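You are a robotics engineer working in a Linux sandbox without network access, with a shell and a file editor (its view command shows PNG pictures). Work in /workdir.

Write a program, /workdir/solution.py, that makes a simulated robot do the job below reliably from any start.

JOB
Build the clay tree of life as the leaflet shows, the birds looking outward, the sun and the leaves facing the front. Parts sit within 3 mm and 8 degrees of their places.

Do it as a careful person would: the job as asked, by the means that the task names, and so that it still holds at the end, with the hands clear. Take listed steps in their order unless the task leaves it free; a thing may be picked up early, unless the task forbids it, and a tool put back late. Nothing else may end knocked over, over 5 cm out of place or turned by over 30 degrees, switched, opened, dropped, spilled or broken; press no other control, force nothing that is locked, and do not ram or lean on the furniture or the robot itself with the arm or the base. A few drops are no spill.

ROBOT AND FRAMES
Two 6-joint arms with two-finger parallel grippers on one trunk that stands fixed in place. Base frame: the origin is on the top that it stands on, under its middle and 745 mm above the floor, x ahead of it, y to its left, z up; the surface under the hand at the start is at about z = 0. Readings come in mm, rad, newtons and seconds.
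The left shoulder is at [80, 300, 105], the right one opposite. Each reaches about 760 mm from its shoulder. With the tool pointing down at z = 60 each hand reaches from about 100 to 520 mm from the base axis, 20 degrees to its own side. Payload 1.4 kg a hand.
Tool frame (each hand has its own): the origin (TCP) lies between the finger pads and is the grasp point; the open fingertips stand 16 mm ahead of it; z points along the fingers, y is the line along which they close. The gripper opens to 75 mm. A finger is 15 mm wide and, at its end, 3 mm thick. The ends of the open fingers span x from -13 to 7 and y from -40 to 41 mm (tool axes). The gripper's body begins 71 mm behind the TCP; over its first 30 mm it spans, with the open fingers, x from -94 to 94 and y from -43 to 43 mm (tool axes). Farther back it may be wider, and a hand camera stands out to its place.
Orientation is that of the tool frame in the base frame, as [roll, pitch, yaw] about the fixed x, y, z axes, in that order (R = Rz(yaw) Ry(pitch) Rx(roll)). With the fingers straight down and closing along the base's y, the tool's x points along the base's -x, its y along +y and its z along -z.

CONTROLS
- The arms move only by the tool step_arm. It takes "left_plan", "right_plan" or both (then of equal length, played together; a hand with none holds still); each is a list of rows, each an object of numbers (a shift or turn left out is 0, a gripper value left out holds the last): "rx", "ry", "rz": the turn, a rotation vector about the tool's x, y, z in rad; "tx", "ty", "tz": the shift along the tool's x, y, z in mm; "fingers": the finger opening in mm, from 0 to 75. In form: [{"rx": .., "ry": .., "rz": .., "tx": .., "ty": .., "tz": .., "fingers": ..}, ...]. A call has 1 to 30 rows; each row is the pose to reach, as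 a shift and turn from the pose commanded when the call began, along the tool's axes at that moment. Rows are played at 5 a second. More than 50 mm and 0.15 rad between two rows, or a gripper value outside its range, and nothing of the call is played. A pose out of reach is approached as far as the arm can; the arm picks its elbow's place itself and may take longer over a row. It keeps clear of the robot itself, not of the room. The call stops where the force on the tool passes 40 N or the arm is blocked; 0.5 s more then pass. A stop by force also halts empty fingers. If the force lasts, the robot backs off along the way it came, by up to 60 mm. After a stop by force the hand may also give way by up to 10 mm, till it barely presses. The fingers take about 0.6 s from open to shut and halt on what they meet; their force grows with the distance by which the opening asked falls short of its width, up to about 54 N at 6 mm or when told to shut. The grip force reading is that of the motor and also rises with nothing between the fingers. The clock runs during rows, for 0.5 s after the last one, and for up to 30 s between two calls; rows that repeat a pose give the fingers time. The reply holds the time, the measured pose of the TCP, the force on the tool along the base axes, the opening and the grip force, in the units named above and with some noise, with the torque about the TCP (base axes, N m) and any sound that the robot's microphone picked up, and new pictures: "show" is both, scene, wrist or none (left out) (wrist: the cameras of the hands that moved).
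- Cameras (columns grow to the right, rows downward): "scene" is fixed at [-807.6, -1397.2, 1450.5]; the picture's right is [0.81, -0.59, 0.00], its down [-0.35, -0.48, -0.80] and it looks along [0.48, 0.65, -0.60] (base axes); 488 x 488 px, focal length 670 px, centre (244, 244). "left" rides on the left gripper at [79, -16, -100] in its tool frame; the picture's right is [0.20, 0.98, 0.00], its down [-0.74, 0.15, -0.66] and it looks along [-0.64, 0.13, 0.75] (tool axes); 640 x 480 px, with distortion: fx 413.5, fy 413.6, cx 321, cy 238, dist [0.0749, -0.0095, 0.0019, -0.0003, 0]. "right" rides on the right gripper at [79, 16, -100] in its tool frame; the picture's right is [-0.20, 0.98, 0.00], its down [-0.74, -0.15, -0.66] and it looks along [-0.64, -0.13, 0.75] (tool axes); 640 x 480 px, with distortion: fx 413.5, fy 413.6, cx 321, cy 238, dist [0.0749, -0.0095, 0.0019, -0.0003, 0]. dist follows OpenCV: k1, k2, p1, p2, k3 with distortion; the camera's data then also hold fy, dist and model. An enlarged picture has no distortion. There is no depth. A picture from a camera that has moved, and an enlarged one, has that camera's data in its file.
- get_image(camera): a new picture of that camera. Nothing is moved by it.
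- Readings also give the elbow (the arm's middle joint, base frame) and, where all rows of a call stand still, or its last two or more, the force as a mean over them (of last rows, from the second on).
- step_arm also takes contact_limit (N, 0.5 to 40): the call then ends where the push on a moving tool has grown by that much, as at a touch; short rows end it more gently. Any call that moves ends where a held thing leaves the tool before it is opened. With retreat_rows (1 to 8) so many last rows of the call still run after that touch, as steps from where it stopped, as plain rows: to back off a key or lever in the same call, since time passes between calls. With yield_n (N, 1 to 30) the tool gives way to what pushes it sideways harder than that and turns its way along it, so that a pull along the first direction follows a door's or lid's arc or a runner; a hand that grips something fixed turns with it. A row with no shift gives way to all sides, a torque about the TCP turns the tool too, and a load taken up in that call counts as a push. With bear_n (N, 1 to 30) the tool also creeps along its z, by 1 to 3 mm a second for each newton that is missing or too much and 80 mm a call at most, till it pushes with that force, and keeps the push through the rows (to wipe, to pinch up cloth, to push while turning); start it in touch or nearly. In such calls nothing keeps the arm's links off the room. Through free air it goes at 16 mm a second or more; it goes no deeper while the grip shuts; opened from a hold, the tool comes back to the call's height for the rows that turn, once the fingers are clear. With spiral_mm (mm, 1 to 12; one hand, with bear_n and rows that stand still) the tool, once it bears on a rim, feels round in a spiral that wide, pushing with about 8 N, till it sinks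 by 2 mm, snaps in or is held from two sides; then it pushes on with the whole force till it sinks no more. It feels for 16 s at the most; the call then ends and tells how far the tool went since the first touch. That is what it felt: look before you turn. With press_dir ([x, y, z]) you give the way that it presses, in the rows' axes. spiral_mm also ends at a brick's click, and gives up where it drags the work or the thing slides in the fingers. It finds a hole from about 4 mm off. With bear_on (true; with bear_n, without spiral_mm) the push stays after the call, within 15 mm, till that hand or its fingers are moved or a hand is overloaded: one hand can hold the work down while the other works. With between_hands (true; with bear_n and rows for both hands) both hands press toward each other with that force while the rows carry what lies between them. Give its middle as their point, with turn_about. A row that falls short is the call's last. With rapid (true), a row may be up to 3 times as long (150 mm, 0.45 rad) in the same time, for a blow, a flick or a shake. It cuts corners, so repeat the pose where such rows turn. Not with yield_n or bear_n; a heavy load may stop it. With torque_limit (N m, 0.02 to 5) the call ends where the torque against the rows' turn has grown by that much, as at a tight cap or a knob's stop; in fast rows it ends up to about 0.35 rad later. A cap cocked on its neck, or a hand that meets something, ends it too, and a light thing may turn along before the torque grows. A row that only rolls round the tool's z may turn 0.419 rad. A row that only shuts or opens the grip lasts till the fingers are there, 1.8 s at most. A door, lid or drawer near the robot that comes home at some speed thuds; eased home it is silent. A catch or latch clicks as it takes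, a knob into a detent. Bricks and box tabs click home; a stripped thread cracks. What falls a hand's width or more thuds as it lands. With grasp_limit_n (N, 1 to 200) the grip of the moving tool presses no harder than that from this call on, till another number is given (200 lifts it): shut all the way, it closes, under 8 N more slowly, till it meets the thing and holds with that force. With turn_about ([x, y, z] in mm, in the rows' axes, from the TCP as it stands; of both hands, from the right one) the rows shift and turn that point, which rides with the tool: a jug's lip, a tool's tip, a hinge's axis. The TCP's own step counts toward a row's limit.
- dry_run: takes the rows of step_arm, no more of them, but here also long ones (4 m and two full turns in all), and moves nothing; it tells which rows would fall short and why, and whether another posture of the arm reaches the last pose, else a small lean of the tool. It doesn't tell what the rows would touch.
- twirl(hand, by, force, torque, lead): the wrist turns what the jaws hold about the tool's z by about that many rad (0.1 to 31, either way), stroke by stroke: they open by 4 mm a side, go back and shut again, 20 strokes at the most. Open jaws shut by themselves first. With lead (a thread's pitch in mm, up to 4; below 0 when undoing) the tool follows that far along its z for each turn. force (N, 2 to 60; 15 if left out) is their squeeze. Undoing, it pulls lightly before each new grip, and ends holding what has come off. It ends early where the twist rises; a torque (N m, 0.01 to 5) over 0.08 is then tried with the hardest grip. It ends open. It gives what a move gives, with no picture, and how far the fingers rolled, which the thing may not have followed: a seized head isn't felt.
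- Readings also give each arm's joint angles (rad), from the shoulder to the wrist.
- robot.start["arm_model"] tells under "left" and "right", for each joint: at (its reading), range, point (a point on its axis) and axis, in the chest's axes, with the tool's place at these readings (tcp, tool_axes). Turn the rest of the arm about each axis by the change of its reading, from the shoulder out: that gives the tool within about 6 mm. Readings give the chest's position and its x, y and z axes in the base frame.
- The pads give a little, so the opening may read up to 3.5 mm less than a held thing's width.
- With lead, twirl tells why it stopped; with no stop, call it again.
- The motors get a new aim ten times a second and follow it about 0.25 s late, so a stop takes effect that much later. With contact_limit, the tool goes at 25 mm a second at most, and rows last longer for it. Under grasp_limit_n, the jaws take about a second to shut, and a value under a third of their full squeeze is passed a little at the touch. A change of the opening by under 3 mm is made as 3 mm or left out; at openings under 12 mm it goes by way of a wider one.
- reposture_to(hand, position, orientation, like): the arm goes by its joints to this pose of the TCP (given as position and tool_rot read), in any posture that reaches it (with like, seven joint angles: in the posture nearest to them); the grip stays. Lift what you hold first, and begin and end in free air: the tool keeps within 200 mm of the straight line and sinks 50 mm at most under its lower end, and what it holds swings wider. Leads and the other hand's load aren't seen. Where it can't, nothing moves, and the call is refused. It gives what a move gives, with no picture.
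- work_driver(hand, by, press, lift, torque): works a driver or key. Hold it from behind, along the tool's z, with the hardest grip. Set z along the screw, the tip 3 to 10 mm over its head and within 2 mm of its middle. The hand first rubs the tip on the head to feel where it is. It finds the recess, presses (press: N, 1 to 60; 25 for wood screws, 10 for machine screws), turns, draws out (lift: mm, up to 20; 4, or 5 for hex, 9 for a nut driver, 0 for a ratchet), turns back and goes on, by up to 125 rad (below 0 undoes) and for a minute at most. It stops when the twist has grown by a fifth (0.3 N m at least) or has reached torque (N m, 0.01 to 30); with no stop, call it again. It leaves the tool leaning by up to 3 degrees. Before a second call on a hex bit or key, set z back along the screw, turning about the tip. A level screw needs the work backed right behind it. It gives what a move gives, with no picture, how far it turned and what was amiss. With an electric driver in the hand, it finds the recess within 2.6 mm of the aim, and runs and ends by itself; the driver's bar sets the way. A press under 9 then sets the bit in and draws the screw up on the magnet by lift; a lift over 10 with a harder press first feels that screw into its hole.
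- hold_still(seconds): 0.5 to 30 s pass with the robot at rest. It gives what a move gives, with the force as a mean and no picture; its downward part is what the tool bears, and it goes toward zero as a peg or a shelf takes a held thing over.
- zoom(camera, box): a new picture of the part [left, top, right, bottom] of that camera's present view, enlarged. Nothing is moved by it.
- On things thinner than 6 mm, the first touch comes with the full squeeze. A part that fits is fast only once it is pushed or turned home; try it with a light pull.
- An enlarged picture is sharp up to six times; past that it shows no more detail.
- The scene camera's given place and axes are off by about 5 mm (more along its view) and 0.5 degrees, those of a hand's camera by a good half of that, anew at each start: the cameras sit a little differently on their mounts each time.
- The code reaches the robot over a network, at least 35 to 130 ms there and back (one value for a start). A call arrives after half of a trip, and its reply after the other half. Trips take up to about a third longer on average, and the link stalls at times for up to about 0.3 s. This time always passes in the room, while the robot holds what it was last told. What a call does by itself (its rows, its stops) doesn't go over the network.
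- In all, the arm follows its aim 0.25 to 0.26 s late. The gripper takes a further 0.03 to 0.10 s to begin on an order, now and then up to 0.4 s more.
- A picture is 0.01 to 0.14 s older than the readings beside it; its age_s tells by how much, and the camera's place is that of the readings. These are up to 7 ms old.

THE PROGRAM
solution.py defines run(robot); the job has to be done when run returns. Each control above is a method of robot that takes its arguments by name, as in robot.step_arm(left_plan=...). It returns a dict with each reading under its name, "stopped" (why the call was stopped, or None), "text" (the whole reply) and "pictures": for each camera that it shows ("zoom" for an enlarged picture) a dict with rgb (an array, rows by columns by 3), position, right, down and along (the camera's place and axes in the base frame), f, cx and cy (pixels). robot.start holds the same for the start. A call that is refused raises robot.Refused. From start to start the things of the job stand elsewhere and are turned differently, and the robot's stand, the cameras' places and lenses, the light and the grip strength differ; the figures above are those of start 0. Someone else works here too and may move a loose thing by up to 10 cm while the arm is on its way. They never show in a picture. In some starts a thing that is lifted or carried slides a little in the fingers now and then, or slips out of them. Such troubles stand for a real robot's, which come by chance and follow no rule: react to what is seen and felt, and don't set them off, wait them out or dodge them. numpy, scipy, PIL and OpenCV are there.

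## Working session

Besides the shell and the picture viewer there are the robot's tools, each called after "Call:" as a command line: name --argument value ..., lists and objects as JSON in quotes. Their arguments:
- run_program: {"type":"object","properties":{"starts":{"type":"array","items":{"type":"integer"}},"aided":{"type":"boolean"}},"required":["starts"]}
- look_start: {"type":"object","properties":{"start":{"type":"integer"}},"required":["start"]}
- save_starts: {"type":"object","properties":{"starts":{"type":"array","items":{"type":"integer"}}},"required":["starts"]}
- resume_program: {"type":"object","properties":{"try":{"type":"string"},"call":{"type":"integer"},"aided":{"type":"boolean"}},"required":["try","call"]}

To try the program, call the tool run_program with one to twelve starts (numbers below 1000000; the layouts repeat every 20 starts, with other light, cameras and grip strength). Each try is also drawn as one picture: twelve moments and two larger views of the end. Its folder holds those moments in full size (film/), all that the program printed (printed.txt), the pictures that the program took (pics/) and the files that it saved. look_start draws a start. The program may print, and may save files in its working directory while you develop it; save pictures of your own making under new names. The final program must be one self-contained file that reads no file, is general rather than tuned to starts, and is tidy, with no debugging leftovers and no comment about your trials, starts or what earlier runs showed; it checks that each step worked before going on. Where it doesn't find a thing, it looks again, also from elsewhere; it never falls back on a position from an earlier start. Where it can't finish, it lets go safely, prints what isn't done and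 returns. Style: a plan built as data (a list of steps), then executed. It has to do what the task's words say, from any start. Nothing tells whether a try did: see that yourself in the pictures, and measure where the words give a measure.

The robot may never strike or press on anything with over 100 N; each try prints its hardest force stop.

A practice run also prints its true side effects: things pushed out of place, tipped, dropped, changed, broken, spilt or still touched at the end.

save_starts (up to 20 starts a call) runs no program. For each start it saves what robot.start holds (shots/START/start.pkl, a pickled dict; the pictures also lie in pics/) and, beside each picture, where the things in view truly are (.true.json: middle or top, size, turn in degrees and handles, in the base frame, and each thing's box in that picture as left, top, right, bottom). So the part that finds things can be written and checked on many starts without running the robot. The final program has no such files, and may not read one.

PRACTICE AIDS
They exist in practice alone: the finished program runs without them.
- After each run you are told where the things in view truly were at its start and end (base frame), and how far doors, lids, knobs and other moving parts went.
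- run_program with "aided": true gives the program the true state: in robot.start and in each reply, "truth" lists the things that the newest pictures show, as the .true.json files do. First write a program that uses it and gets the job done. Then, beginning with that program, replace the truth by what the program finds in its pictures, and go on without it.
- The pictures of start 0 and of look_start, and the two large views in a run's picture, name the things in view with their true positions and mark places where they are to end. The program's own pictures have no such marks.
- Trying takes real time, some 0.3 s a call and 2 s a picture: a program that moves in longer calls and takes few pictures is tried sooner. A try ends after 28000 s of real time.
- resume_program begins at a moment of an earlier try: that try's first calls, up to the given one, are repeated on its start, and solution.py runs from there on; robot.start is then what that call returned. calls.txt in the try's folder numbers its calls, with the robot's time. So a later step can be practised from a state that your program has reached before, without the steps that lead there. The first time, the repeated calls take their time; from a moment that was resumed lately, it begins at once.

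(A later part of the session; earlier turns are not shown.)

```bash
cd /workdir; grep START runs/021_start0/log.txt; for s in 0 1 2 3 52 53 54 55 56 57 58 59; do echo "== $s: $(grep -c TAKE runs/021_start$s/log.txt) takes"; grep "PRINT Setback\|SHIFT\|shifted\|REDIRECT\|HUNT" runs/021_start$s/log.txt | cut -c1-150 | uniq -f1 -c | head -14; done
```

```text
[0] START 19 /workdir/runs/021_start0
== 0: 16 takes
      1 [59] SHIFT [ 0. -118.5  0. ]
      1 [76]  shifted to [333. -23.5  0. ] -0.21
      1 [96] SHIFT [0. 0.6 0. ]
      1 [110]  shifted to [332.4 -23.3  0. ] -0.06
      1 [130] SHIFT [0. 0.2 0. ]
      1 [148]  shifted to [330.8 -22.  0. ] 0.02
      1 [168] SHIFT [0. -0.9 0. ]
      1 [182]  shifted to [330.6 -22.2  0. ] 0.24
      1 [202] SHIFT [0. -1.2 0. ]
      1 [218]  shifted to [331. -22.8  0. ] 0.35
      1 [238] SHIFT [0. 0.3 0. ]
      1 [253]  shifted to [330.8 -22.5  0. ] 0.56
      1 [273] SHIFT [0. -0. 0.]
      1 [287]  shifted to [330.1 -23.1  0. ] 0.48
== 1: 20 takes
      1 [465]  HUNT bead 0.48 turned 8.30
      1 [471]  HUNT bead 0.44 turned 9.87
      1 [729]  HUNT bird 0.45 turned 3.74
      1 [754]  HUNT bird 0.42 turned 1.03
== 2: 20 takes
      1 [451]  HUNT bead 0.45 turned 23.55
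      1 [454]  HUNT bead 0.45 turned 11.88
      1 [457]  HUNT bead 0.45 turned 8.58
      1 [690]  HUNT bird 0.45 turned 1.35
      1 [702]  HUNT bird 0.45 turned 1.24
      1 [709]  HUNT bird 0.44 turned 0.58
== 3: 16 takes
      1 [483]  HUNT bead 0.49 turned 23.41
      1 [488]  HUNT bead 0.48 turned 38.45
      1 [492]  HUNT bead 0.49 turned 4.80
      1 [495]  HUNT bead 0.50 turned 7.23
      1 [495]  HUNT bead 0.48 turned 9.55
      1 [534]  HUNT short bough 0.45 turned 0.25
      1 [645] PRINT Setback: the left arm stopped: stopped in row 6 (left hand): the held thing left the tool; the commanded pose is now the measured one.
      9 [714] PRINT Setback: no grip brings the yellow flower to its seat.
== 52: 20 takes
      1 [690]  REDIRECT to short bough [332.7 188.7 168.2] tilt 0.10 cost 1.28
      1 [734]  HUNT bird 0.46 turned 2.37
      1 [766]  HUNT bird 0.45 turned 0.33
== 53: 21 takes
      1 [90]  HUNT pear 0.47 turned 13.10
      1 [721]  HUNT bird 0.42 turned 2.42
      1 [742]  HUNT bird 0.46 turned 0.38
      1 [754]  HUNT bird 0.43 turned 0.55
      1 [861] PRINT Setback: the candle does not sit right.
== 54: 22 takes
      1 [60] PRINT Setback: the trunk has been moved.
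      1 [137] PRINT Setback: the trunk is not where it was.
      1 [172]  REDIRECT to trunk [331.6 48.5 20. ] tilt 0.00 cost 2.88
      1 [189]  HUNT pear 0.42 turned 12.03
      1 [194] SHIFT [-20.7 33.2  0. ]
      1 [212]  shifted to [342.3 40.3  0. ] -2.59
      1 [579]  HUNT bead 0.45 turned 8.73
      1 [582]  HUNT bead 0.46 turned 8.46
      1 [585]  HUNT bead 0.45 turned 9.76
      1 [588]  HUNT bead 0.45 turned 9.24
      1 [588]  HUNT bead 0.45 turned 9.03
      1 [805]  HUNT bird 0.44 turned 2.12
== 55: 20 takes
      1 [88]  HUNT pear 0.50 turned 12.30
      1 [512]  HUNT bead 0.48 turned 8.30
      1 [560]  HUNT short bough 0.44 turned 0.12
== 56: 20 takes
      1 [94]  HUNT pear 0.41 turned 16.82
      1 [166]  HUNT long bough 0.45 turned 0.29
      1 [169]  HUNT long bough 0.45 turned 0.39
      1 [526]  HUNT bead 0.49 turned 8.05
      1 [526]  HUNT bead 0.48 turned 9.64
      1 [530]  HUNT bead 0.50 turned 8.10
      1 [530]  HUNT bead 0.47 turned 8.21
      1 [538]  HUNT bead 0.50 turned 7.37
      1 [538]  HUNT bead 0.49 turned 8.45
      1 [541]  HUNT bead 0.46 turned 8.82
      1 [763]  HUNT bird 0.45 turned 8.34
      1 [764]  HUNT bird 0.44 turned 0.66
      1 [764]  REDIRECT to short bough [331.3 -18.7 168.2] tilt 0.40 cost 1.26
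      1 [781]  HUNT bird 0.43 turned 0.68
== 57: 20 takes
      1 [86]  HUNT pear 0.46 turned 18.98
      1 [311]  HUNT pink flower 0.46 turned 1.05
      1 [465]  HUNT bead 0.47 turned 7.53
      1 [469]  HUNT bead 0.46 turned 9.62
      1 [473]  HUNT bead 0.50 turned 6.65
      1 [515]  HUNT short bough 0.42 turned 0.25
      1 [715]  HUNT bird 0.44 turned 1.63
      1 [727]  HUNT bird 0.42 turned 1.37
      1 [732]  HUNT bird 0.44 turned 1.34
      1 [737]  HUNT bird 0.43 turned 0.39
      1 [740]  HUNT bird 0.40 turned 0.47
== 58: 20 takes
      1 [793]  HUNT bird 0.44 turned 7.62
      1 [794]  HUNT bird 0.43 turned 0.68
      1 [794]  REDIRECT to short bough [331.6 21.7 168.3] tilt 0.25 cost 1.84
      1 [810]  HUNT bird 0.44 turned 0.55
      1 [814]  HUNT bird 0.43 turned 0.58
      1 [817]  HUNT bird 0.43 turned 0.92
== 59: 20 takes
      1 [87]  HUNT pear 0.45 turned 11.78
      1 [311]  HUNT pink flower 0.44 turned 0.72
      1 [469]  HUNT bead 0.45 turned 3.24
      1 [523]  HUNT sun 0.77 turned 2.93
      1 [723]  HUNT bird 0.39 turned 1.51
      1 [735]  HUNT bird 0.40 turned 0.34
      1 [738]  HUNT bird 0.41 turned 0.55
      1 [743]  HUNT bird 0.42 turned 0.20
      1 [748]  HUNT bird 0.40 turned 0.14
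      1 [751]  HUNT bird 0.40 turned 0.37
```

```bash
cd /workdir && grep -v "fit#\|  found [^t]\|text step_arm ..[lr]" runs/021_start0/log.txt | awk '/STATE 0/{f=1} f' | head -75 | cut -c1-160; grep trunk runs/021_start0/truth.txt | grep tree | head -20
```

```text
[59] STATE 0 call 59 real 211 cpu 27 {'reposture_to': 2, 'step_arm': 131, 'get_image': 38}
[59] SHIFT [ 0. -118.5  0. ]
[59] TAKE trunk [333.2 95.6 -0. ] left yaw -90 -> -90 pitch 25 roll 0 cost 1.08 lies 0.00
[60]   fingers 28.00 gap 28.10 force 0.00
[62]   sweep left 32 off [-0.7 1.  0.8]
[64]   inch left off [-0.2 0.4 -2.2] deg 0.58 F [1.1 0.9 -1.8]
[65]   inch left off [-0.4 0.9 -0.7] deg 0.42 F [-0.8 0.6 -1.6]
[66]   fingers 0 gap 14.00 force 16.60
[67]   fingers None gap 14.00 force 16.00
[68]   inch left off [1.8 1.1 5.3] deg 0.91 F [-0.6 0.1 -7.7]
[69]   inch left off [1.2 1. 5. ] deg 0.85 F [1. -0.3 -6.2]
[70]   inch left off [-0.1 0.3 4.3] deg 0.47 F [0.3 -0.6 -7.2]
[72]   inch left off [-0.9 0.9 4.6] deg 0.60 F [-2.  2.3 -7.6]
[73]   inch left off [0.5 -0.2 2.6] deg 0.30 F [-1.1 0.6 -7.6]
[74]   inch left off [-0.1 -0.3 1.3] deg 0.16 F [-1.9 0.6 -7.9]
[76]   inch left off [-0.2 -1.  0.1] deg 0.17 F [0.6 0.1 -1.4]
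[76]  shifted to [333. -23.5  0. ] -0.21
[77]   sweep left 19 off [-3.1 -1.7 3.2]
[78]   sweep right 1 off [-0.1 0.7 1.2]
[79]   sweep left 15 off [1.4 -0.4 1. ]
[81]   sweep left 9 off [-0.5 1.3 1.9]
[83]   sweep left 3 off [0.4 -1.8 0.1]
[85]   sweep left 9 off [-1.6 2.2 1.1]
[87]   sweep left 23 off [-0.4 -0.1 1.2]
[88]   sweep right 18 off [1.5 2.2 -1.6]
[90]   sweep right 6 off [-0.8 -0.3 -2.1]
[92]   sweep right 8 off [-0.5 -1.3 0.7]
[94]   sweep right 6 off [-0.9 -0.4 -0.5]
[96]   sweep right 22 off [-1.9 -0.1 -0.1]
[96]   found trunk [332.1 -23.5  0. ] yaw -0.05 tilt 0.00
[96] area [[228.5 -396.8]
 [621.7 580.3]]
[96] STATE 0 call 96 real 410 cpu 32 {'reposture_to': 2, 'step_arm': 312, 'get_image': 46, 'zoom': 1}
[96] SHIFT [0. 0.6 0. ]
[96] TAKE trunk [332.1 -23.5  0. ] left yaw -90 -> -90 pitch 25 roll 0 cost 0.04 lies 0.00
[97]   fingers 28.00 gap 26.80 force 0.00
[98]   sweep left 19 off [0. -0.6 3.5]
[100]   inch left off [-0.  0.3 -1.3] deg 0.14 F [-0.6 1.3 -1.5]
[101]   inch left off [0.6 0. -0.3] deg 0.06 F [0.2 0.6 -0.1]
[102]   fingers 0 gap 13.80 force 17.60
[103]   fingers None gap 13.80 force 17.20
[104]   inch left off [0.4 0.9 8.2] deg 1.05 F [-0.4 0.6 -7.9]
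[105]   inch left off [-0.4 -0.  8.2] deg 0.84 F [0.7 -0.7 -5.7]
[106]   inch left off [0.1 -0.2 2.5] deg 0.29 F [1.6 -1.2 -6.3]
[107]   inch left off [0.3 -0.4 1.1] deg 0.29 F [2.2 -1.9 -4.4]
[108]   inch left off [0.3 -0.4 0.9] deg 0.04 F [-0.3 -0.7 -6.3]
[110]   inch left off [-1.1 -1.3 1.3] deg 0.19 F [-2.2 2.7 -3.6]
[110]  shifted to [332.4 -23.3  0. ] -0.06
[111]   sweep left 19 off [-3. -1.5 3.8]
[112]   sweep right 1 off [-0.3 0.4 -0.6]
[113]   sweep left 14 off [-0.7 -1.9 1.5]
[115]   sweep left 7 off [-0.7 0.4 -0.4]
[117]   sweep left 4 off [-1.2 2.6 2.1]
[119]   sweep left 7 off [-0.5 -0.4 1.5]
[121]   sweep left 19 off [-2. -1.5 0.7]
[122]   sweep right 22 off [1.5 -0.4 -0.2]
[124]   sweep right 6 off [-0.4 -0.5 -0.9]
[126]   sweep right 9 off [0.5 -0.4 -1.8]
[128]   sweep right 9 off [0.3 -1.1 -2.5]
[130]   sweep right 18 off [0.1 0.6 0. ]
[130]   found trunk [331.8 -23.1  0. ] yaw 0.06 tilt 0.00
[130] area [[228.5 -396.8]
 [621.7 580.3]]
[130] STATE 0 call 130 real 557 cpu 37 {'reposture_to': 2, 'step_arm': 445, 'get_image': 55, 'zoom': 2}
[130] SHIFT [0. 0.2 0. ]
[130] TAKE trunk [331.8 -23.1  0. ] left yaw -90 -> -90 pitch 25 roll 0 cost 0.04 lies 0.00
[131]   fingers 28.00 gap 26.80 force 0.10
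[132]   sweep left 18 off [-1.6 0.9 4.6]
[134]   inch left off [-0. -0.3 3. ] deg 0.50 F [-2.2 0.8 -1.6]
[135]   inch left off [-0. -0.2 -0.5] deg 0.12 F [0.7 -0.9 0. ]
[136]   inch left off [-0.9 1.5 -0.8] deg 0.40 F [-1.2 1.5 -1.2]
[137]   inch left off [-0.3 0.1 -1.7] deg 0.20 F [-0.2 0.6 -0.5]
[138]   inch left off [-0.6 -1.2 -0.1] deg 0.11 F [-0.2 0.6 -1.2]
[139]   fingers 0 gap 13.80 force 17.60
[140]   fingers None gap 13.80 force 17.50
[1] tree trunk ((330.0, 95.0, 90.0), -90.0, 0)
[68] tree trunk ((332.0, 96.0, 102.0), -90.0, 1)
[69] tree trunk ((331.0, 96.0, 102.0), -90.0, 0)
[70] tree trunk ((330.0, 95.0, 101.0), -90.0, 0)
[71] tree trunk ((331.0, 14.0, 103.0), -90.0, 1)
[72] tree trunk ((328.0, -23.0, 101.0), -90.0, 0)
[73] tree trunk ((329.0, -24.0, 99.0), -90.0, 0)
[74] tree trunk ((329.0, -24.0, 90.0), -90.0, 0)
[104] tree trunk ((330.0, -24.0, 105.0), -90.0, 1)
[105] tree trunk ((329.0, -24.0, 105.0), -90.0, 1)
[106] tree trunk ((329.0, -24.0, 99.0), -90.0, 0)
[107] tree trunk ((329.0, -24.0, 98.0), -90.0, 0)
[108] tree trunk ((329.0, -24.0, 90.0), -90.0, 0)
[141] tree trunk ((330.0, -24.0, 105.0), -90.0, 1)
[142] tree trunk ((330.0, -23.0, 102.0), -90.0, 0)
[143] tree trunk ((329.0, -24.0, 100.0), -90.0, 0)
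[144] tree trunk ((329.0, -23.0, 100.0), -90.0, 0)
[145] tree trunk ((329.0, -23.0, 98.0), -90.0, 0)
[146] tree trunk ((328.0, -23.0, 90.0), -90.0, 0)
[176] tree trunk ((330.0, -23.0, 104.0), -89.0, 1)
```

```bash
cd /workdir; wc -l src/*; ls runs | tail -30
```

```text
   127 src/a_geometry.py
   141 src/b_mesh.py
    98 src/c_models.py
   297 src/d_vision.py
    68 src/d_zgrid.py
   351 src/e_arm.py
   215 src/f_room.py
    83 src/g_plan.py
   210 src/h_carry.py
   245 src/i_find.py
    86 src/i_sight.py
   200 src/j_work.py
   213 src/k_job.py
  2334 total
018_start15
018_start7
018_start8
018_start9
019_start40
019_start41
019_start42
019_start43
019_start44
019_start45
019_start46
019_start47
019_start48
019_start49
019_start50
019_start51
020_start29
020_start41
021_start0
021_start1
021_start2
021_start3
021_start52
021_start53
021_start54
021_start55
021_start56
021_start57
021_start58
021_start59
```

```bash
cd /workdir; cat src/k_job.py
```

```text
# --------------------------------------------------------------------------- the whole job

PATIENCE = 16      # setbacks in all, or attempts at one step, after which the job is given up
DEPTHS = 292, 368  # mm ahead of the robot between which both hands reach all round the tree
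SPAN = 183         # mm that the tree needs between its post and the parts that are set out to its sides


class Job:
    def __init__(self, robot):
        self.room = Room([Arm(robot, side) for side in ('left', 'right')])
        self.troubles = Setback, robot.Refused, ValueError, LookupError
        self.built, self.carry, self.surveyed = {}, None, False

    def seat_of(self, step):
        peg = KINDS[step.kind].peg
        return Seat(self.built[step.onto], Pose(step.at, about(Z, step.yaw)), step.mouth - step.at[2] + peg, peg)

    def remaining(self):
        return [step for step in PLAN if step.name not in self.built]

    def loose(self, kind=None):
        return [thing for thing in self.room.things if kind in (None, thing.kind) and thing not in self.built.values()]

    def holding(self):
        return any(arm.held for arm in self.room.arms)

    def in_hand(self, thing):
        return thing.carrier in self.room.arms

    def measure_tree(self, pictures):
        """Measure each part of the tree anew; those that are gone or don't sit right no longer count as built."""
        for step in PLAN:
            thing = self.built.get(step.name)
            if thing:
                seen = fit_in(pictures, thing.kind, thing.pose, 2, self.room.screens(thing, *self.room.arms))
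                place = thing.place
                if seen.score > SEEN:
                    thing.put(seen.pose, thing.carrier)
                if step.kind in BOUGHS and thing.seat.holds(thing, 2.5):
                    thing.place = Pose(place.p, about(Z, thing.place.yaw))
                elif thing.seat.holds(thing, 2.5) and (seen.score > SEEN or seen.count < GLIMPSE):
                    thing.place = place
                elif not any(later.name in self.built for later in PLAN if later.onto == step.name):
                    del self.built[step.name]

    def adopt(self):
        """Count as built the next parts, if they are found in their places."""
        for step in self.remaining():
            seat = self.seat_of(step)
            thing = next((t for t in self.loose(step.kind) if not self.in_hand(t) and seat.holds(t)), None)
            if not thing:
                return
            thing.put(thing.pose, seat.support)
            self.built[step.name], thing.seat = thing, seat

    def survey(self, spots, counts):
        """Find the trunk, what is on it, and every part that is not."""
        room, survey, known = self.room, Survey(self.room, spots), []
        for count in counts:
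            survey.take(count)
            if 'trunk' not in self.built and not survey.match_frames():
                continue
            pictures = survey.pictures()
            volume, trunk = Volume(pictures), self.built.get('trunk')
            place = find_trunk(pictures, volume, trunk, room.screens(trunk, *room.arms))
            if not place:
                continue
            self.built.setdefault('trunk', Thing('trunk', place)).put(on_mat(place))
            self.measure_tree(pictures)
            known = [*self.built.values(), *(t for t in self.loose() if self.in_hand(t) or not survey.covers(t))]
            wanted = Counter(step.kind for step in PLAN) - Counter(thing.kind for thing in known)
            room.things = known + find_parts(pictures, volume, wanted, known, room.things)
            if len(room.things) > len(PLAN):
                break
        if not known:
            raise Lost('the trunk is not to be seen')
        if not room.racks:
            self.lay_out(volume)
        self.adopt()
        self.surveyed = True

    def survey_tree(self):
        self.survey(self.built['trunk'].pose(TREE_SPOTS), (4, 3))

    def lay_out(self, volume):
        """From where the parts are set out, tell the racks, the mat and the room round it."""
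        room, places = self.room, np.array([thing.pose.p for thing in self.room.things])
        room.racks, room.floor = racks_under(self.loose()), 0
        room.spots = combinations(*map(np.arange, places.min(0)[:2], places.max(0)[:2] + 1, (30, 30)), [0]).T
        cloud = room.obstacles().data[:-1, :2]
        room.area = np.array([cloud.min(0), cloud.max(0) + [15, 0]])
        room.area[:, 1] = [volume.bare_until(room.area, side) for side in (0, 1)]

    def trunk_shift(self):
        """The shift that brings the trunk to where the tree can be built, if it stands elsewhere and its post is free."""
        rows, at = np.sort([rack.pose.p[1] for rack in self.room.racks]), self.built['trunk'].pose.p[:2]
        low, high = np.c_[DEPTHS, rows[np.diff(rows).argmax():][:2] + [SPAN, -SPAN]]
        if (np.clip(at, low, high) != at).any() and 'bead' not in self.built and not self.holding():
            return np.r_[np.clip(at, low + 25, high - 25) - at, 0]

    def fetch(self, step, seat):
        """Take a part for a step. Gives where it is to go: to its seat, or to a stop if no grip serves all the way."""
        outward, last = seat.pose().p - self.built['trunk'].pose.p, self.carry and self.carry.thing
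        parts = sorted(self.loose(step.kind), key=lambda thing: (thing is not last, -thing.pose.p[1] * outward[1]))
        if not parts:
            raise Lost(f'no {step.kind} is to be seen')
        for thing in parts:
            plan = Planner(self.room, thing).fetch(seat)
            if plan:
                target, self.carry = plan
                return target if take(self.room, self.carry) else self.redirect(seat)
        raise Setback(f'no grip brings the {step.kind} to its seat')

    def redirect(self, seat=None):
        """Go on with a part as it lies in the hand: toward a seat if that can be done, or else onto the mat."""
        room, arm, thing = self.room, self.carry.arm, self.carry.thing
        planner = Planner(room, thing)
        onward = (target for target, _ in planner.targets(seat)) if measure_hold(room, arm) and seat else ()
        arm.forget_nudges()
        for target in chain(onward, mat_stops(room, thing, rests_of(thing.kind)[bool(KINDS[thing.kind].peg):], 60)):
            carry = planner.onward(arm, self.carry.width, target)
            if carry.cost < np.inf:
                self.carry = carry
                return target
        raise Setback(f'there is no place for the {thing.kind} as it lies in the hand')

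    def work_on(self, step):
        seat = self.seat_of(step)
        target = self.redirect(seat) if self.holding() else self.fetch(step, seat)
        Placing(self.room, self.carry, target).run()
        if target is seat:
            self.built[step.name] = self.carry.thing

    def inspect(self):
        """Look the finished tree over. Where a bough has swung, its last part is to be seated again."""
        self.survey_tree()
        for name in BOUGHS:
            last = [step for step in PLAN if name in (step.onto, self.onto(step.onto))][-1]
            reach = max(step.at[1] for step in PLAN if step.onto == name)
            if name in self.built and abs(np.radians(self.built[name].place.yaw)) * reach > 1.6:
                self.built.pop(last.name, None)

    @staticmethod
    def onto(name):
        return next((step.onto for step in PLAN if step.name == name), None)

    def get_clear(self):
        """After a setback: note what is no longer held, and draw both hands out of whatever they are in."""
        room = self.room
        for arm in room.arms:
            arm.set_fingers(None)
            if arm.held and arm.gap < 3:
                room.things.remove(arm.held)
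                arm.held, self.surveyed = None, False
            if not arm.held and arm.squeeze > 2:
                arm.release(min(arm.gap + SLACK, OPEN))
            for _ in range(8):
                if room.clearance(arm, arm.posture, room.obstacles(), arm.gap, company=False)[0] > 6:
                    break
                arm.inch(arm.pose.shifted(20 * Z) if arm.held else along_fingers(arm.pose, -20), learn=False)
            arm.forget_nudges()

    def advance(self):
        """Do the next thing that is to be done. True when all is done."""
        if not self.surveyed:
            self.survey(*((WIDE_SPOTS, (14, 6, 6)) if self.room.things else (MAT_SPOTS, (12, 5, 5))))
        elif (shift := self.trunk_shift()) is not None:
            shift_trunk(self.room, self.built['trunk'], shift)
            self.survey_tree()
        elif self.remaining():
            self.work_on(self.remaining()[0])
        else:
            self.inspect()
            return not self.remaining()

    def stand_down(self):
        """Set down what is still held, and take the hands out of the way."""
        with suppress(*self.troubles):
            self.get_clear()
            if self.holding():
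                target = self.redirect()
                Placing(self.room, self.carry, target).run()
        for arm in self.room.arms:
            with suppress(*self.troubles):
                self.room.park(arm)

    def run(self):
        """True if the tree is built and was found in order."""
        for arm in self.room.arms:
            arm.anchor()
        attempts, setbacks, troubled = Counter(), Counter(), False
        while setbacks.total() < PATIENCE and attempts[stage := len(self.built)] < PATIENCE:
            attempts[stage] += 1
            try:
                if troubled:
                    self.get_clear()
                    troubled = False
                if self.advance():
                    return True
            except self.troubles as trouble:
                print(f'Setback: {trouble}.')
                setbacks[stage], troubled = setbacks[stage] + 1, True
                self.surveyed &= not isinstance(trouble, Lost) and setbacks[stage] % 2
        self.stand_down()
        return False


def run(robot):
    job = Job(robot)
    if job.run():
        print('The tree is built.')
    else:
        print(f'Not done: {", ".join(step.name for step in job.remaining()) or "the last look over the tree"}.')
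```

```bash
cd /workdir; cat src/g_plan.py src/h_carry.py
```

```text
# --------------------------------------------------------------------------- the job as data

ROUND, ONE_WAY = range(-180, 180, 15), (0,)
BOUGHS = 'long bough', 'short bough'
TWO_FACED = 'sun', 'leaf', *BOUGHS      # of their two like faces, the one that is nearer the front stays the front

# A grip: the height on the part at which the fingers close, how far toward their tips that lies, the part's width
# there; the ways that the fingers may point round the part's axis (0 closes along its y), roll, and lean from that
# axis; and how far beside the axis they close.
Grip = namedtuple('Grip', 'height depth width yaws rolls pitches aside', defaults=[ROUND, (0,), range(0, 85, 5), 0])
ALONG_X, ALONG_Y = (-90, 90), (0, 180)
ACROSS_LIMBS = -120, -105, -90, -75, -60, -50, 50, 60, 75, 90, 105, 120


def any_way(height, depth, width, yaws=ROUND, rolls=(0,)):
    return Grip(height, depth, width, yaws, rolls, (*range(-170, 0, 10), *range(0, 120, 5), *range(120, 190, 10)))


def by_sockets(*places):
    return [Grip(z - 10.4, 5, 21, ROUND, (-90, 90), (0,), side * y) for y, z in places for side in (1, -1)]


# A kind of part: the turns about its axis that leave it as it was, its peg's length, its grips where it stands and
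# where it lies, the surest first.
Kind = namedtuple('Kind', 'spins peg grips lying_grips')
KINDS = {
    'trunk': Kind(ONE_WAY, 0, [Grip(142, 3, 14, ALONG_X + ALONG_Y)], []),
    'long bough': Kind(ONE_WAY, 0, [Grip(15, 9, 37, ACROSS_LIMBS)], by_sockets((55, 22), (100, 32))),
    'short bough': Kind(ONE_WAY, 0, [Grip(15, 9, 37, ACROSS_LIMBS)], by_sockets((50, 28), (94, 46))),
    'bead': Kind(ROUND, 0, [Grip(20, 2, 40)], [any_way(20, 3, 41)]),
    'sun': Kind(ONE_WAY, 0, [Grip(47, 3, 14, ALONG_X)], [any_way(11, 5, 37.5, (0, 15, 165, 180, 195, -15))]),
    'bird': Kind(ONE_WAY, 14, [Grip(17, 7, 21, ALONG_X, (0, -6, 6, -12, 12))],
                 [any_way(26, 11, 53, (0, 15, 165, 180, 195, -15)), any_way(16, 8, 21, ALONG_X, (0, -12, 12))]),
    'pink flower': Kind(ROUND, 14, [Grip(21, 3, 33)], [any_way(21, 6, 33)]),
    'yellow flower': Kind(ROUND, 14, [Grip(21, 3, 33)], [any_way(21, 6, 33)]),
    'holder': Kind(ROUND, 14, [Grip(21.5, 10, 24.5)], [any_way(19.5, 9, 24.5), any_way(9, 6, 33)]),
    'pear': Kind(ROUND, 14, [Grip(15, 6, 24)], [any_way(12, 9, 24)]),
    'apple': Kind(ROUND, 14, [Grip(15.5, 5, 25.5)], [any_way(13, 8, 25.5)]),
    'leaf': Kind(ONE_WAY, 14, [Grip(25, 8, 8, ALONG_X), Grip(18.5, 6, 22, ALONG_Y)],
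                 [any_way(18.5, 13, 22, ALONG_Y), any_way(18.5, 10, 8, ALONG_X)]),
    'candle': Kind(ROUND, 0, [Grip(48, 0, 14)], [any_way(45, 11.5, 14)]),
}


@cache
def rests_of(kind):
    """The ways that a part can rest on the mat with its middle over the origin: upright, then the steadiest first."""
    shape = SHAPES[kind]
    tilt, spin = combinations(range(0, 181, 2), (0,) if KINDS[kind].spins == ROUND else range(0, 360, 4))
    turns = about(Y, tilt) @ about(Z, spin)
    heights = ((shape.middle - thinned(shape.points, 1)) @ turns[:, 2].T).max(0)
    order = np.argsort(heights)
    ups = turns[order, 2]
    steady = [k for rank, k in enumerate(order) if tilt[k] > 10 and (ups[:rank] @ ups[rank] < .985).all()]
    return [Pose(heights[k] * Z - turns[k] @ shape.middle, turns[k]) for k in [0] + steady]


# A step of the leaflet: which part goes onto which, where its origin ends in that one's frame (x to the back, y to
# the left), the height of the hole's mouth or the post's top in that frame, and the part's turn (a bird's beak
# points along -y).
Step = namedtuple('Step', 'name kind onto at mouth yaw', defaults=[0])
PLAN = [
    Step('pear', 'pear', 'trunk', (-34, 40, 20), 22),
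    Step('apple', 'apple', 'trunk', (-34, -40, 20), 22),
    Step('long bough', 'long bough', 'trunk', (0, 0, 60), 162),
    Step('left leaf', 'leaf', 'long bough', (0, 55, 22), 22),
    Step('right leaf', 'leaf', 'long bough', (0, -55, 22), 22),
    Step('left pink flower', 'pink flower', 'long bough', (0, 100, 32), 32),
    Step('right pink flower', 'pink flower', 'long bough', (0, -100, 32), 32),
    Step('left holder', 'holder', 'long bough', (0, 148, 50), 52),
    Step('right holder', 'holder', 'long bough', (0, -148, 50), 52),
    Step('bead', 'bead', 'trunk', (0, 0, 82), 162),
    Step('short bough', 'short bough', 'trunk', (0, 0, 122), 162),
    Step('sun', 'sun', 'trunk', (0, 0, 144), 162),
    Step('left yellow flower', 'yellow flower', 'short bough', (0, 50, 28), 28),
    Step('right yellow flower', 'yellow flower', 'short bough', (0, -50, 28), 28),
    Step('left bird', 'bird', 'short bough', (0, 94, 46), 46, 180),
    Step('right bird', 'bird', 'short bough', (0, -94, 46), 46),
    Step('left candle', 'candle', 'left holder', (0, 0, 9), 22),
    Step('right candle', 'candle', 'right holder', (0, 0, 9), 22),
]


# --------------------------------------------------------------------------- choosing how to carry a part

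BACK_OFF = 48.0     # mm along the fingers between a grip and where the hand starts for it
HOVER = 12.0        # mm over a hole or a post at which a part arrives
SLACK = 14.0        # mm by which the fingers open wider than a part
DROP = 1.0          # mm over its seat at which a part is let go
LIFT = 28.0         # mm that free a part from a rack's hole or stub
HANDY = 280 * X     # a spot that both hands reach well

# How a part is carried: how hard that is, the part, the arm, the tool's pose in the part's frame, the part's width
# there, and the arm's postures before it takes the part and over the seat.
Carry = namedtuple('Carry', 'cost thing arm grasp width start arrival')


class Seat:
    """Where a part is to end: its pose in its support's frame, and how far above that it begins to engage."""

    def __init__(self, support, place, rise, peg):
        self.support, self.place, self.rise = support, place, rise
        self.mouth = place.p + (rise - peg) * Z

    def pose(self, height=0.0):
        return self.support.pose * self.place.shifted(height * Z)

    def spin_for(self, thing):
        """Of the turns about its axis with which a part may stand here, the nearest to the one it has."""
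        return Pose(R=about(Z, (self.pose().inverse() * thing.pose).yaw if KINDS[thing.kind].spins == ROUND else 0))

    def error_of(self, thing):
        """A part's pose, counted from the one that it should have."""
        return (self.pose() * self.spin_for(thing)).inverse() * thing.pose

    def holds(self, thing, leeway=1.0):
        error = self.error_of(thing)
        return max(length(error.p[:2]) / 2.2, error.p[2] / 2, -error.p[2] / 3.5, error.tilt / 6, abs(error.yaw) / 6) < leeway


def along_fingers(tool, by):
    return tool.shifted(by * tool.up)


def lift_for(thing):
    return thing.seat.rise + HOVER if thing.seat else LIFT


def draw_back(arm, by=BACK_OFF):
    """Move a hand back along its fingers, as nearly so as it reaches."""
    arm.inch(arm.tool_at(arm.solve(along_fingers(arm.pose, -by), arm.posture, .03)[0]), 3.5, learn=False)


def on_mat(pose):
    return Pose(pose.p * [1, 1, 0], about(Z, pose.yaw))


def lies(pose):
    return pose.tilt > 20


@cache
def grasps_of(kind, grip):
    """The tool's poses in a part's frame for a grip, how awkward each is, and which two of them are as good as one."""
    yaw, pitch, roll = combinations(grip.yaws, grip.pitches, grip.rolls)
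    turns = hand_turn(yaw, pitch, roll)
    grasps = Pose([0, grip.aside, grip.height] - turns @ [-1, 0, grip.depth], turns)
    awkward = np.abs(pitch - 25) / 25 + np.clip(20 - pitch, 0, 40) / 12 + np.abs(roll) / 10
    if grip in KINDS[kind].lying_grips:
        spheres, part = hand_spheres(round(grip.width + 5), 0), cKDTree(SHAPES[kind].cloud)
        awkward[(part.query(grasps(spheres[:, :3]), distance_upper_bound=31)[0] < spheres[:, 3]).any(1)] = np.inf
    spin = wrap(yaw - yaw[:, None], 360)
    alike = (pitch == pitch[:, None]) & (roll == roll[:, None]) & np.isin(spin, wrap(np.array(KINDS[kind].spins), 360))
    return grasps, awkward, alike


def twins_of(thing):
    """The poses that a part may be said to have, with what it costs to turn its front to the back."""
    pose = thing.pose
    if thing.kind in TWO_FACED:
        return [(pose, 0), (pose * Pose(R=about(Z, 180)), 0 if lies(pose) else 50)]
    if KINDS[thing.kind].spins != ROUND or not lies(pose):
        return [(pose, 0)]
    level = pose * Pose(R=about(Z, np.degrees(np.arctan2(pose.R[2, 1], pose.R[2, 0]))))
    return [(level, 0)] + [(level * Pose(40 * Z, about(Y, 180)), 0)] * (thing.kind == 'bead')


def rack_stops(room, thing):
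    """The empty holes of the racks, as seats for a part with a peg."""
    kind, footprints = KINDS[thing.kind], cKDTree(room.obstacles(thing, *room.racks).data[:, :2])
    racks = [rack for rack in room.racks if rack.kind == 'peg rack' and footprints.query(rack.pose.p[:2])[0] > 30]
    racks.sort(key=lambda rack: length(rack.pose.p - HANDY))
    for yaws in [ONE_WAY] if kind.spins == ROUND else [(0, 180), (90, -90)]:
        for rack, yaw in product(racks, yaws):
            yield Seat(rack, Pose(RACK_TOP * Z, about(Z, yaw - rack.pose.yaw)), kind.peg, kind.peg)


def mat_stops(room, thing, rests, apart):
    """Free places on the mat, at least so far apart, as seats for a part in some of its ways of resting."""
    footprints, used = cKDTree(room.obstacles(thing).data[:, :2]), []
    for spot in sorted(room.spots, key=lambda spot: length(spot - HANDY)):
        if len(used) < 10 and all(length(spot - other) >= apart for other in used):
            places = [Pose(spot, about(Z, yaw)) * rest for rest in rests for yaw in (
                range(0, 360, 45) if lies(rest) else ONE_WAY if KINDS[thing.kind].spins == ROUND else (0, 180))]
            places = [place for place in places if footprints.query(place(thing.shape.cloud)[::5, :2])[0].min() > 22]
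            used += [spot] * bool(places)
            yield from (Seat(room.mat, place, 0, 0) for place in places)


class Planner:
    """Chooses the arm and the grip for a part, and where to set it down if no grip serves all the way."""

    def __init__(self, room, thing):
        self.room, self.thing, self.kind, self.obstacles = room, thing, KINDS[thing.kind], room.obstacles(thing)
        self.taking, self.giving = cache(self.taking), cache(self.giving)

    def efforts(self, arm, pose, grasps, width, rise):
        """How hard it is to take or leave the part at a pose with each of some grasps (inf: it can't be done).

        Also gives the postures with the hand drawn back along its fingers, and with the part lifted by rise.
        What the part stands on may be nearly touched, everything else needs more room.
        """
        cloud, tools, arm = self.obstacles.data, pose * grasps, arm.emptied()
        under = length(cloud - pose.p) < 24
        surroundings = [cKDTree(np.vstack([points, -1e3 * Z]), balanced_tree=False) for points in (cloud[~under], cloud[under])]
        off_mat = MAT_THICKNESS * (pose(self.thing.shape.points)[:, 2].min() < -.6 * MAT_THICKNESS)
        spheres = hand_spheres(round(width), arm.sign)
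        k = np.flatnonzero((tools(spheres[:, :3])[..., 2] - spheres[:, 3]).min(1) > -off_mat)
        cost, (at, lifted, back) = np.full(len(tools.p), np.inf), np.zeros((3, len(tools.p), 6))
        if len(k):
            at[k], miss = arm.solve(tools[k])
            lifted[k], lifted_miss = arm.solve(tools[k].shifted(rise * Z), at[k])
            back[k], back_miss = arm.solve(along_fingers(tools[k], -BACK_OFF), at[k])
            cost[k] = np.where((np.maximum(miss, lifted_miss) < .3) & (back_miss < 12), back_miss / 10, np.inf)
        margin = np.minimum([at, lifted] - arm.chain.low, arm.chain.high - [at, lifted]).min((0, 2))
        cost += 12 * np.maximum(.2 - margin, 0) + 2 * (np.maximum(at[:, 1] - .8, 0) + np.maximum(.9 - at[:, 2], 0))
        stations = [(back, share, min(width + SLACK, OPEN)) for share in (0, .3, .65, 1)]
        stations += [(lifted, share, width) for share in np.linspace(0, 1, int(rise / 15) + 2)]
        for obstacles, least, enough, sink in zip(surroundings, (2.5, .5), (14, 5), (12, 0)):
            free = np.full(len(cost), np.inf)
            for end, share, gap in stations:
                k = np.flatnonzero((cost < np.inf) & (free > least))
                if len(k):
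                    free[k] = np.minimum(free[k], self.room.clearance(arm, at[k] + share * (end[k] - at[k]), obstacles,
                                                                      gap, company=False, sink=sink + off_mat))
            cost += np.where(free > least, 2.5 * np.maximum(1 - free / enough, 0), np.inf)
        return cost, back, lifted

    def seating(self, arm, grasps, width, seat):
        """How hard it is to seat the part with each of some grasps, in sight of the hand's camera; the postures over it."""
        cost, _, over = self.efforts(arm, seat.pose(DROP), grasps, width, seat.rise + HOVER)
        cameras = (seat.pose(seat.rise) * grasps)(arm.calibration.mount.p)
        sight = np.linspace(seat.support.pose(seat.mouth), cameras, 24)[6:]
        return cost + 2 * (self.obstacles.query(sight, distance_upper_bound=4)[0].min(0) < 4), over

    def taking(self, arm, grip, start):
        grasps, awkward, _ = grasps_of(self.thing.kind, grip)
        cost, before, _ = self.efforts(arm, start, grasps, grip.width, lift_for(self.thing))
        return cost + awkward, before

    def giving(self, arm, grip, seat):
        return self.seating(arm, grasps_of(self.thing.kind, grip)[0], grip.width, seat)

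    def carry(self, start, seat):
        """The arm and grip that can best take the part from a pose to a seat."""
        best = Carry(np.inf, *[None] * 6)
        grips = self.kind.lying_grips if lies(start) else self.kind.grips
        for arm, grip in product(self.room.arms, grips):
            taking, before = self.taking(arm, grip, start)
            if taking.min() >= best.cost:
                continue
            (giving, over), (grasps, _, alike) = self.giving(arm, grip, seat), grasps_of(self.thing.kind, grip)
            a, b = np.nonzero(alike & (taking < np.inf)[:, None] & (giving < np.inf))
            cost = taking[a] + giving[b] + .3 * np.abs(before[a] - over[b]).max(1) + length(seat.pose().p - start.p) / 120
            cost += 3 * (grip is not grips[0])
            if cost.min(initial=np.inf) < best.cost:
                a, b = a[cost.argmin()], b[cost.argmin()]
                best = Carry(cost.min(), self.thing, arm, grasps[a], grip.width, before[a], over[b])
        return best

    def onward(self, arm, width, seat):
        """The carry to a seat of the part as it lies in a hand."""
        spins, grasp = np.array(self.kind.spins), self.thing.place.inverse()
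        cost, over = self.seating(arm, Pose(np.zeros((len(spins), 3)), about(Z, spins)) * grasp, width, seat)
        cost += .3 * np.abs(over - arm.posture).max(1)
        return Carry(cost.min(), self.thing, arm, grasp, width, None, over[cost.argmin()])

    def targets(self, seat):
        """A seat, then stops from which the part can be brought on to it, each with the effort that is then left."""
        room, thing, rests, targets = self.room, self.thing, rests_of(self.thing.kind), [(seat, 0)]
        yield targets[0]
        upright = rack_stops(room, thing) if self.kind.peg else mat_stops(room, thing, rests[:1], 30)
        for stop in chain(upright, mat_stops(room, thing, [rest for rest in rests if 60 < rest.tilt < 112][:2], 60)):
            start = stop.pose()
            left = min(self.carry(start, target).cost + left for target, left in targets[:12])
            if left < np.inf:
                targets.append((stop, left + 3))
                yield targets[-1]

    def fetch(self, seat):
        """The next carry that brings the part to a seat or nearer to it, and where that carry ends; None if none does."""
        twins, options = twins_of(self.thing), []
        for target, left in self.targets(seat):
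            options += [(carry.cost + left + penalty, target, carry, pose, penalty) for pose, penalty in twins
                        for carry in [self.carry(pose, target)] if carry.cost < np.inf]
            if sum(not option[-1] for option in options) >= (1 if target is seat else 5):
                break
        if options:
            _, target, carry, pose, _ = min(options, key=lambda option: option[0])
            self.thing.put(pose, self.thing.carrier)
            return target, carry
```

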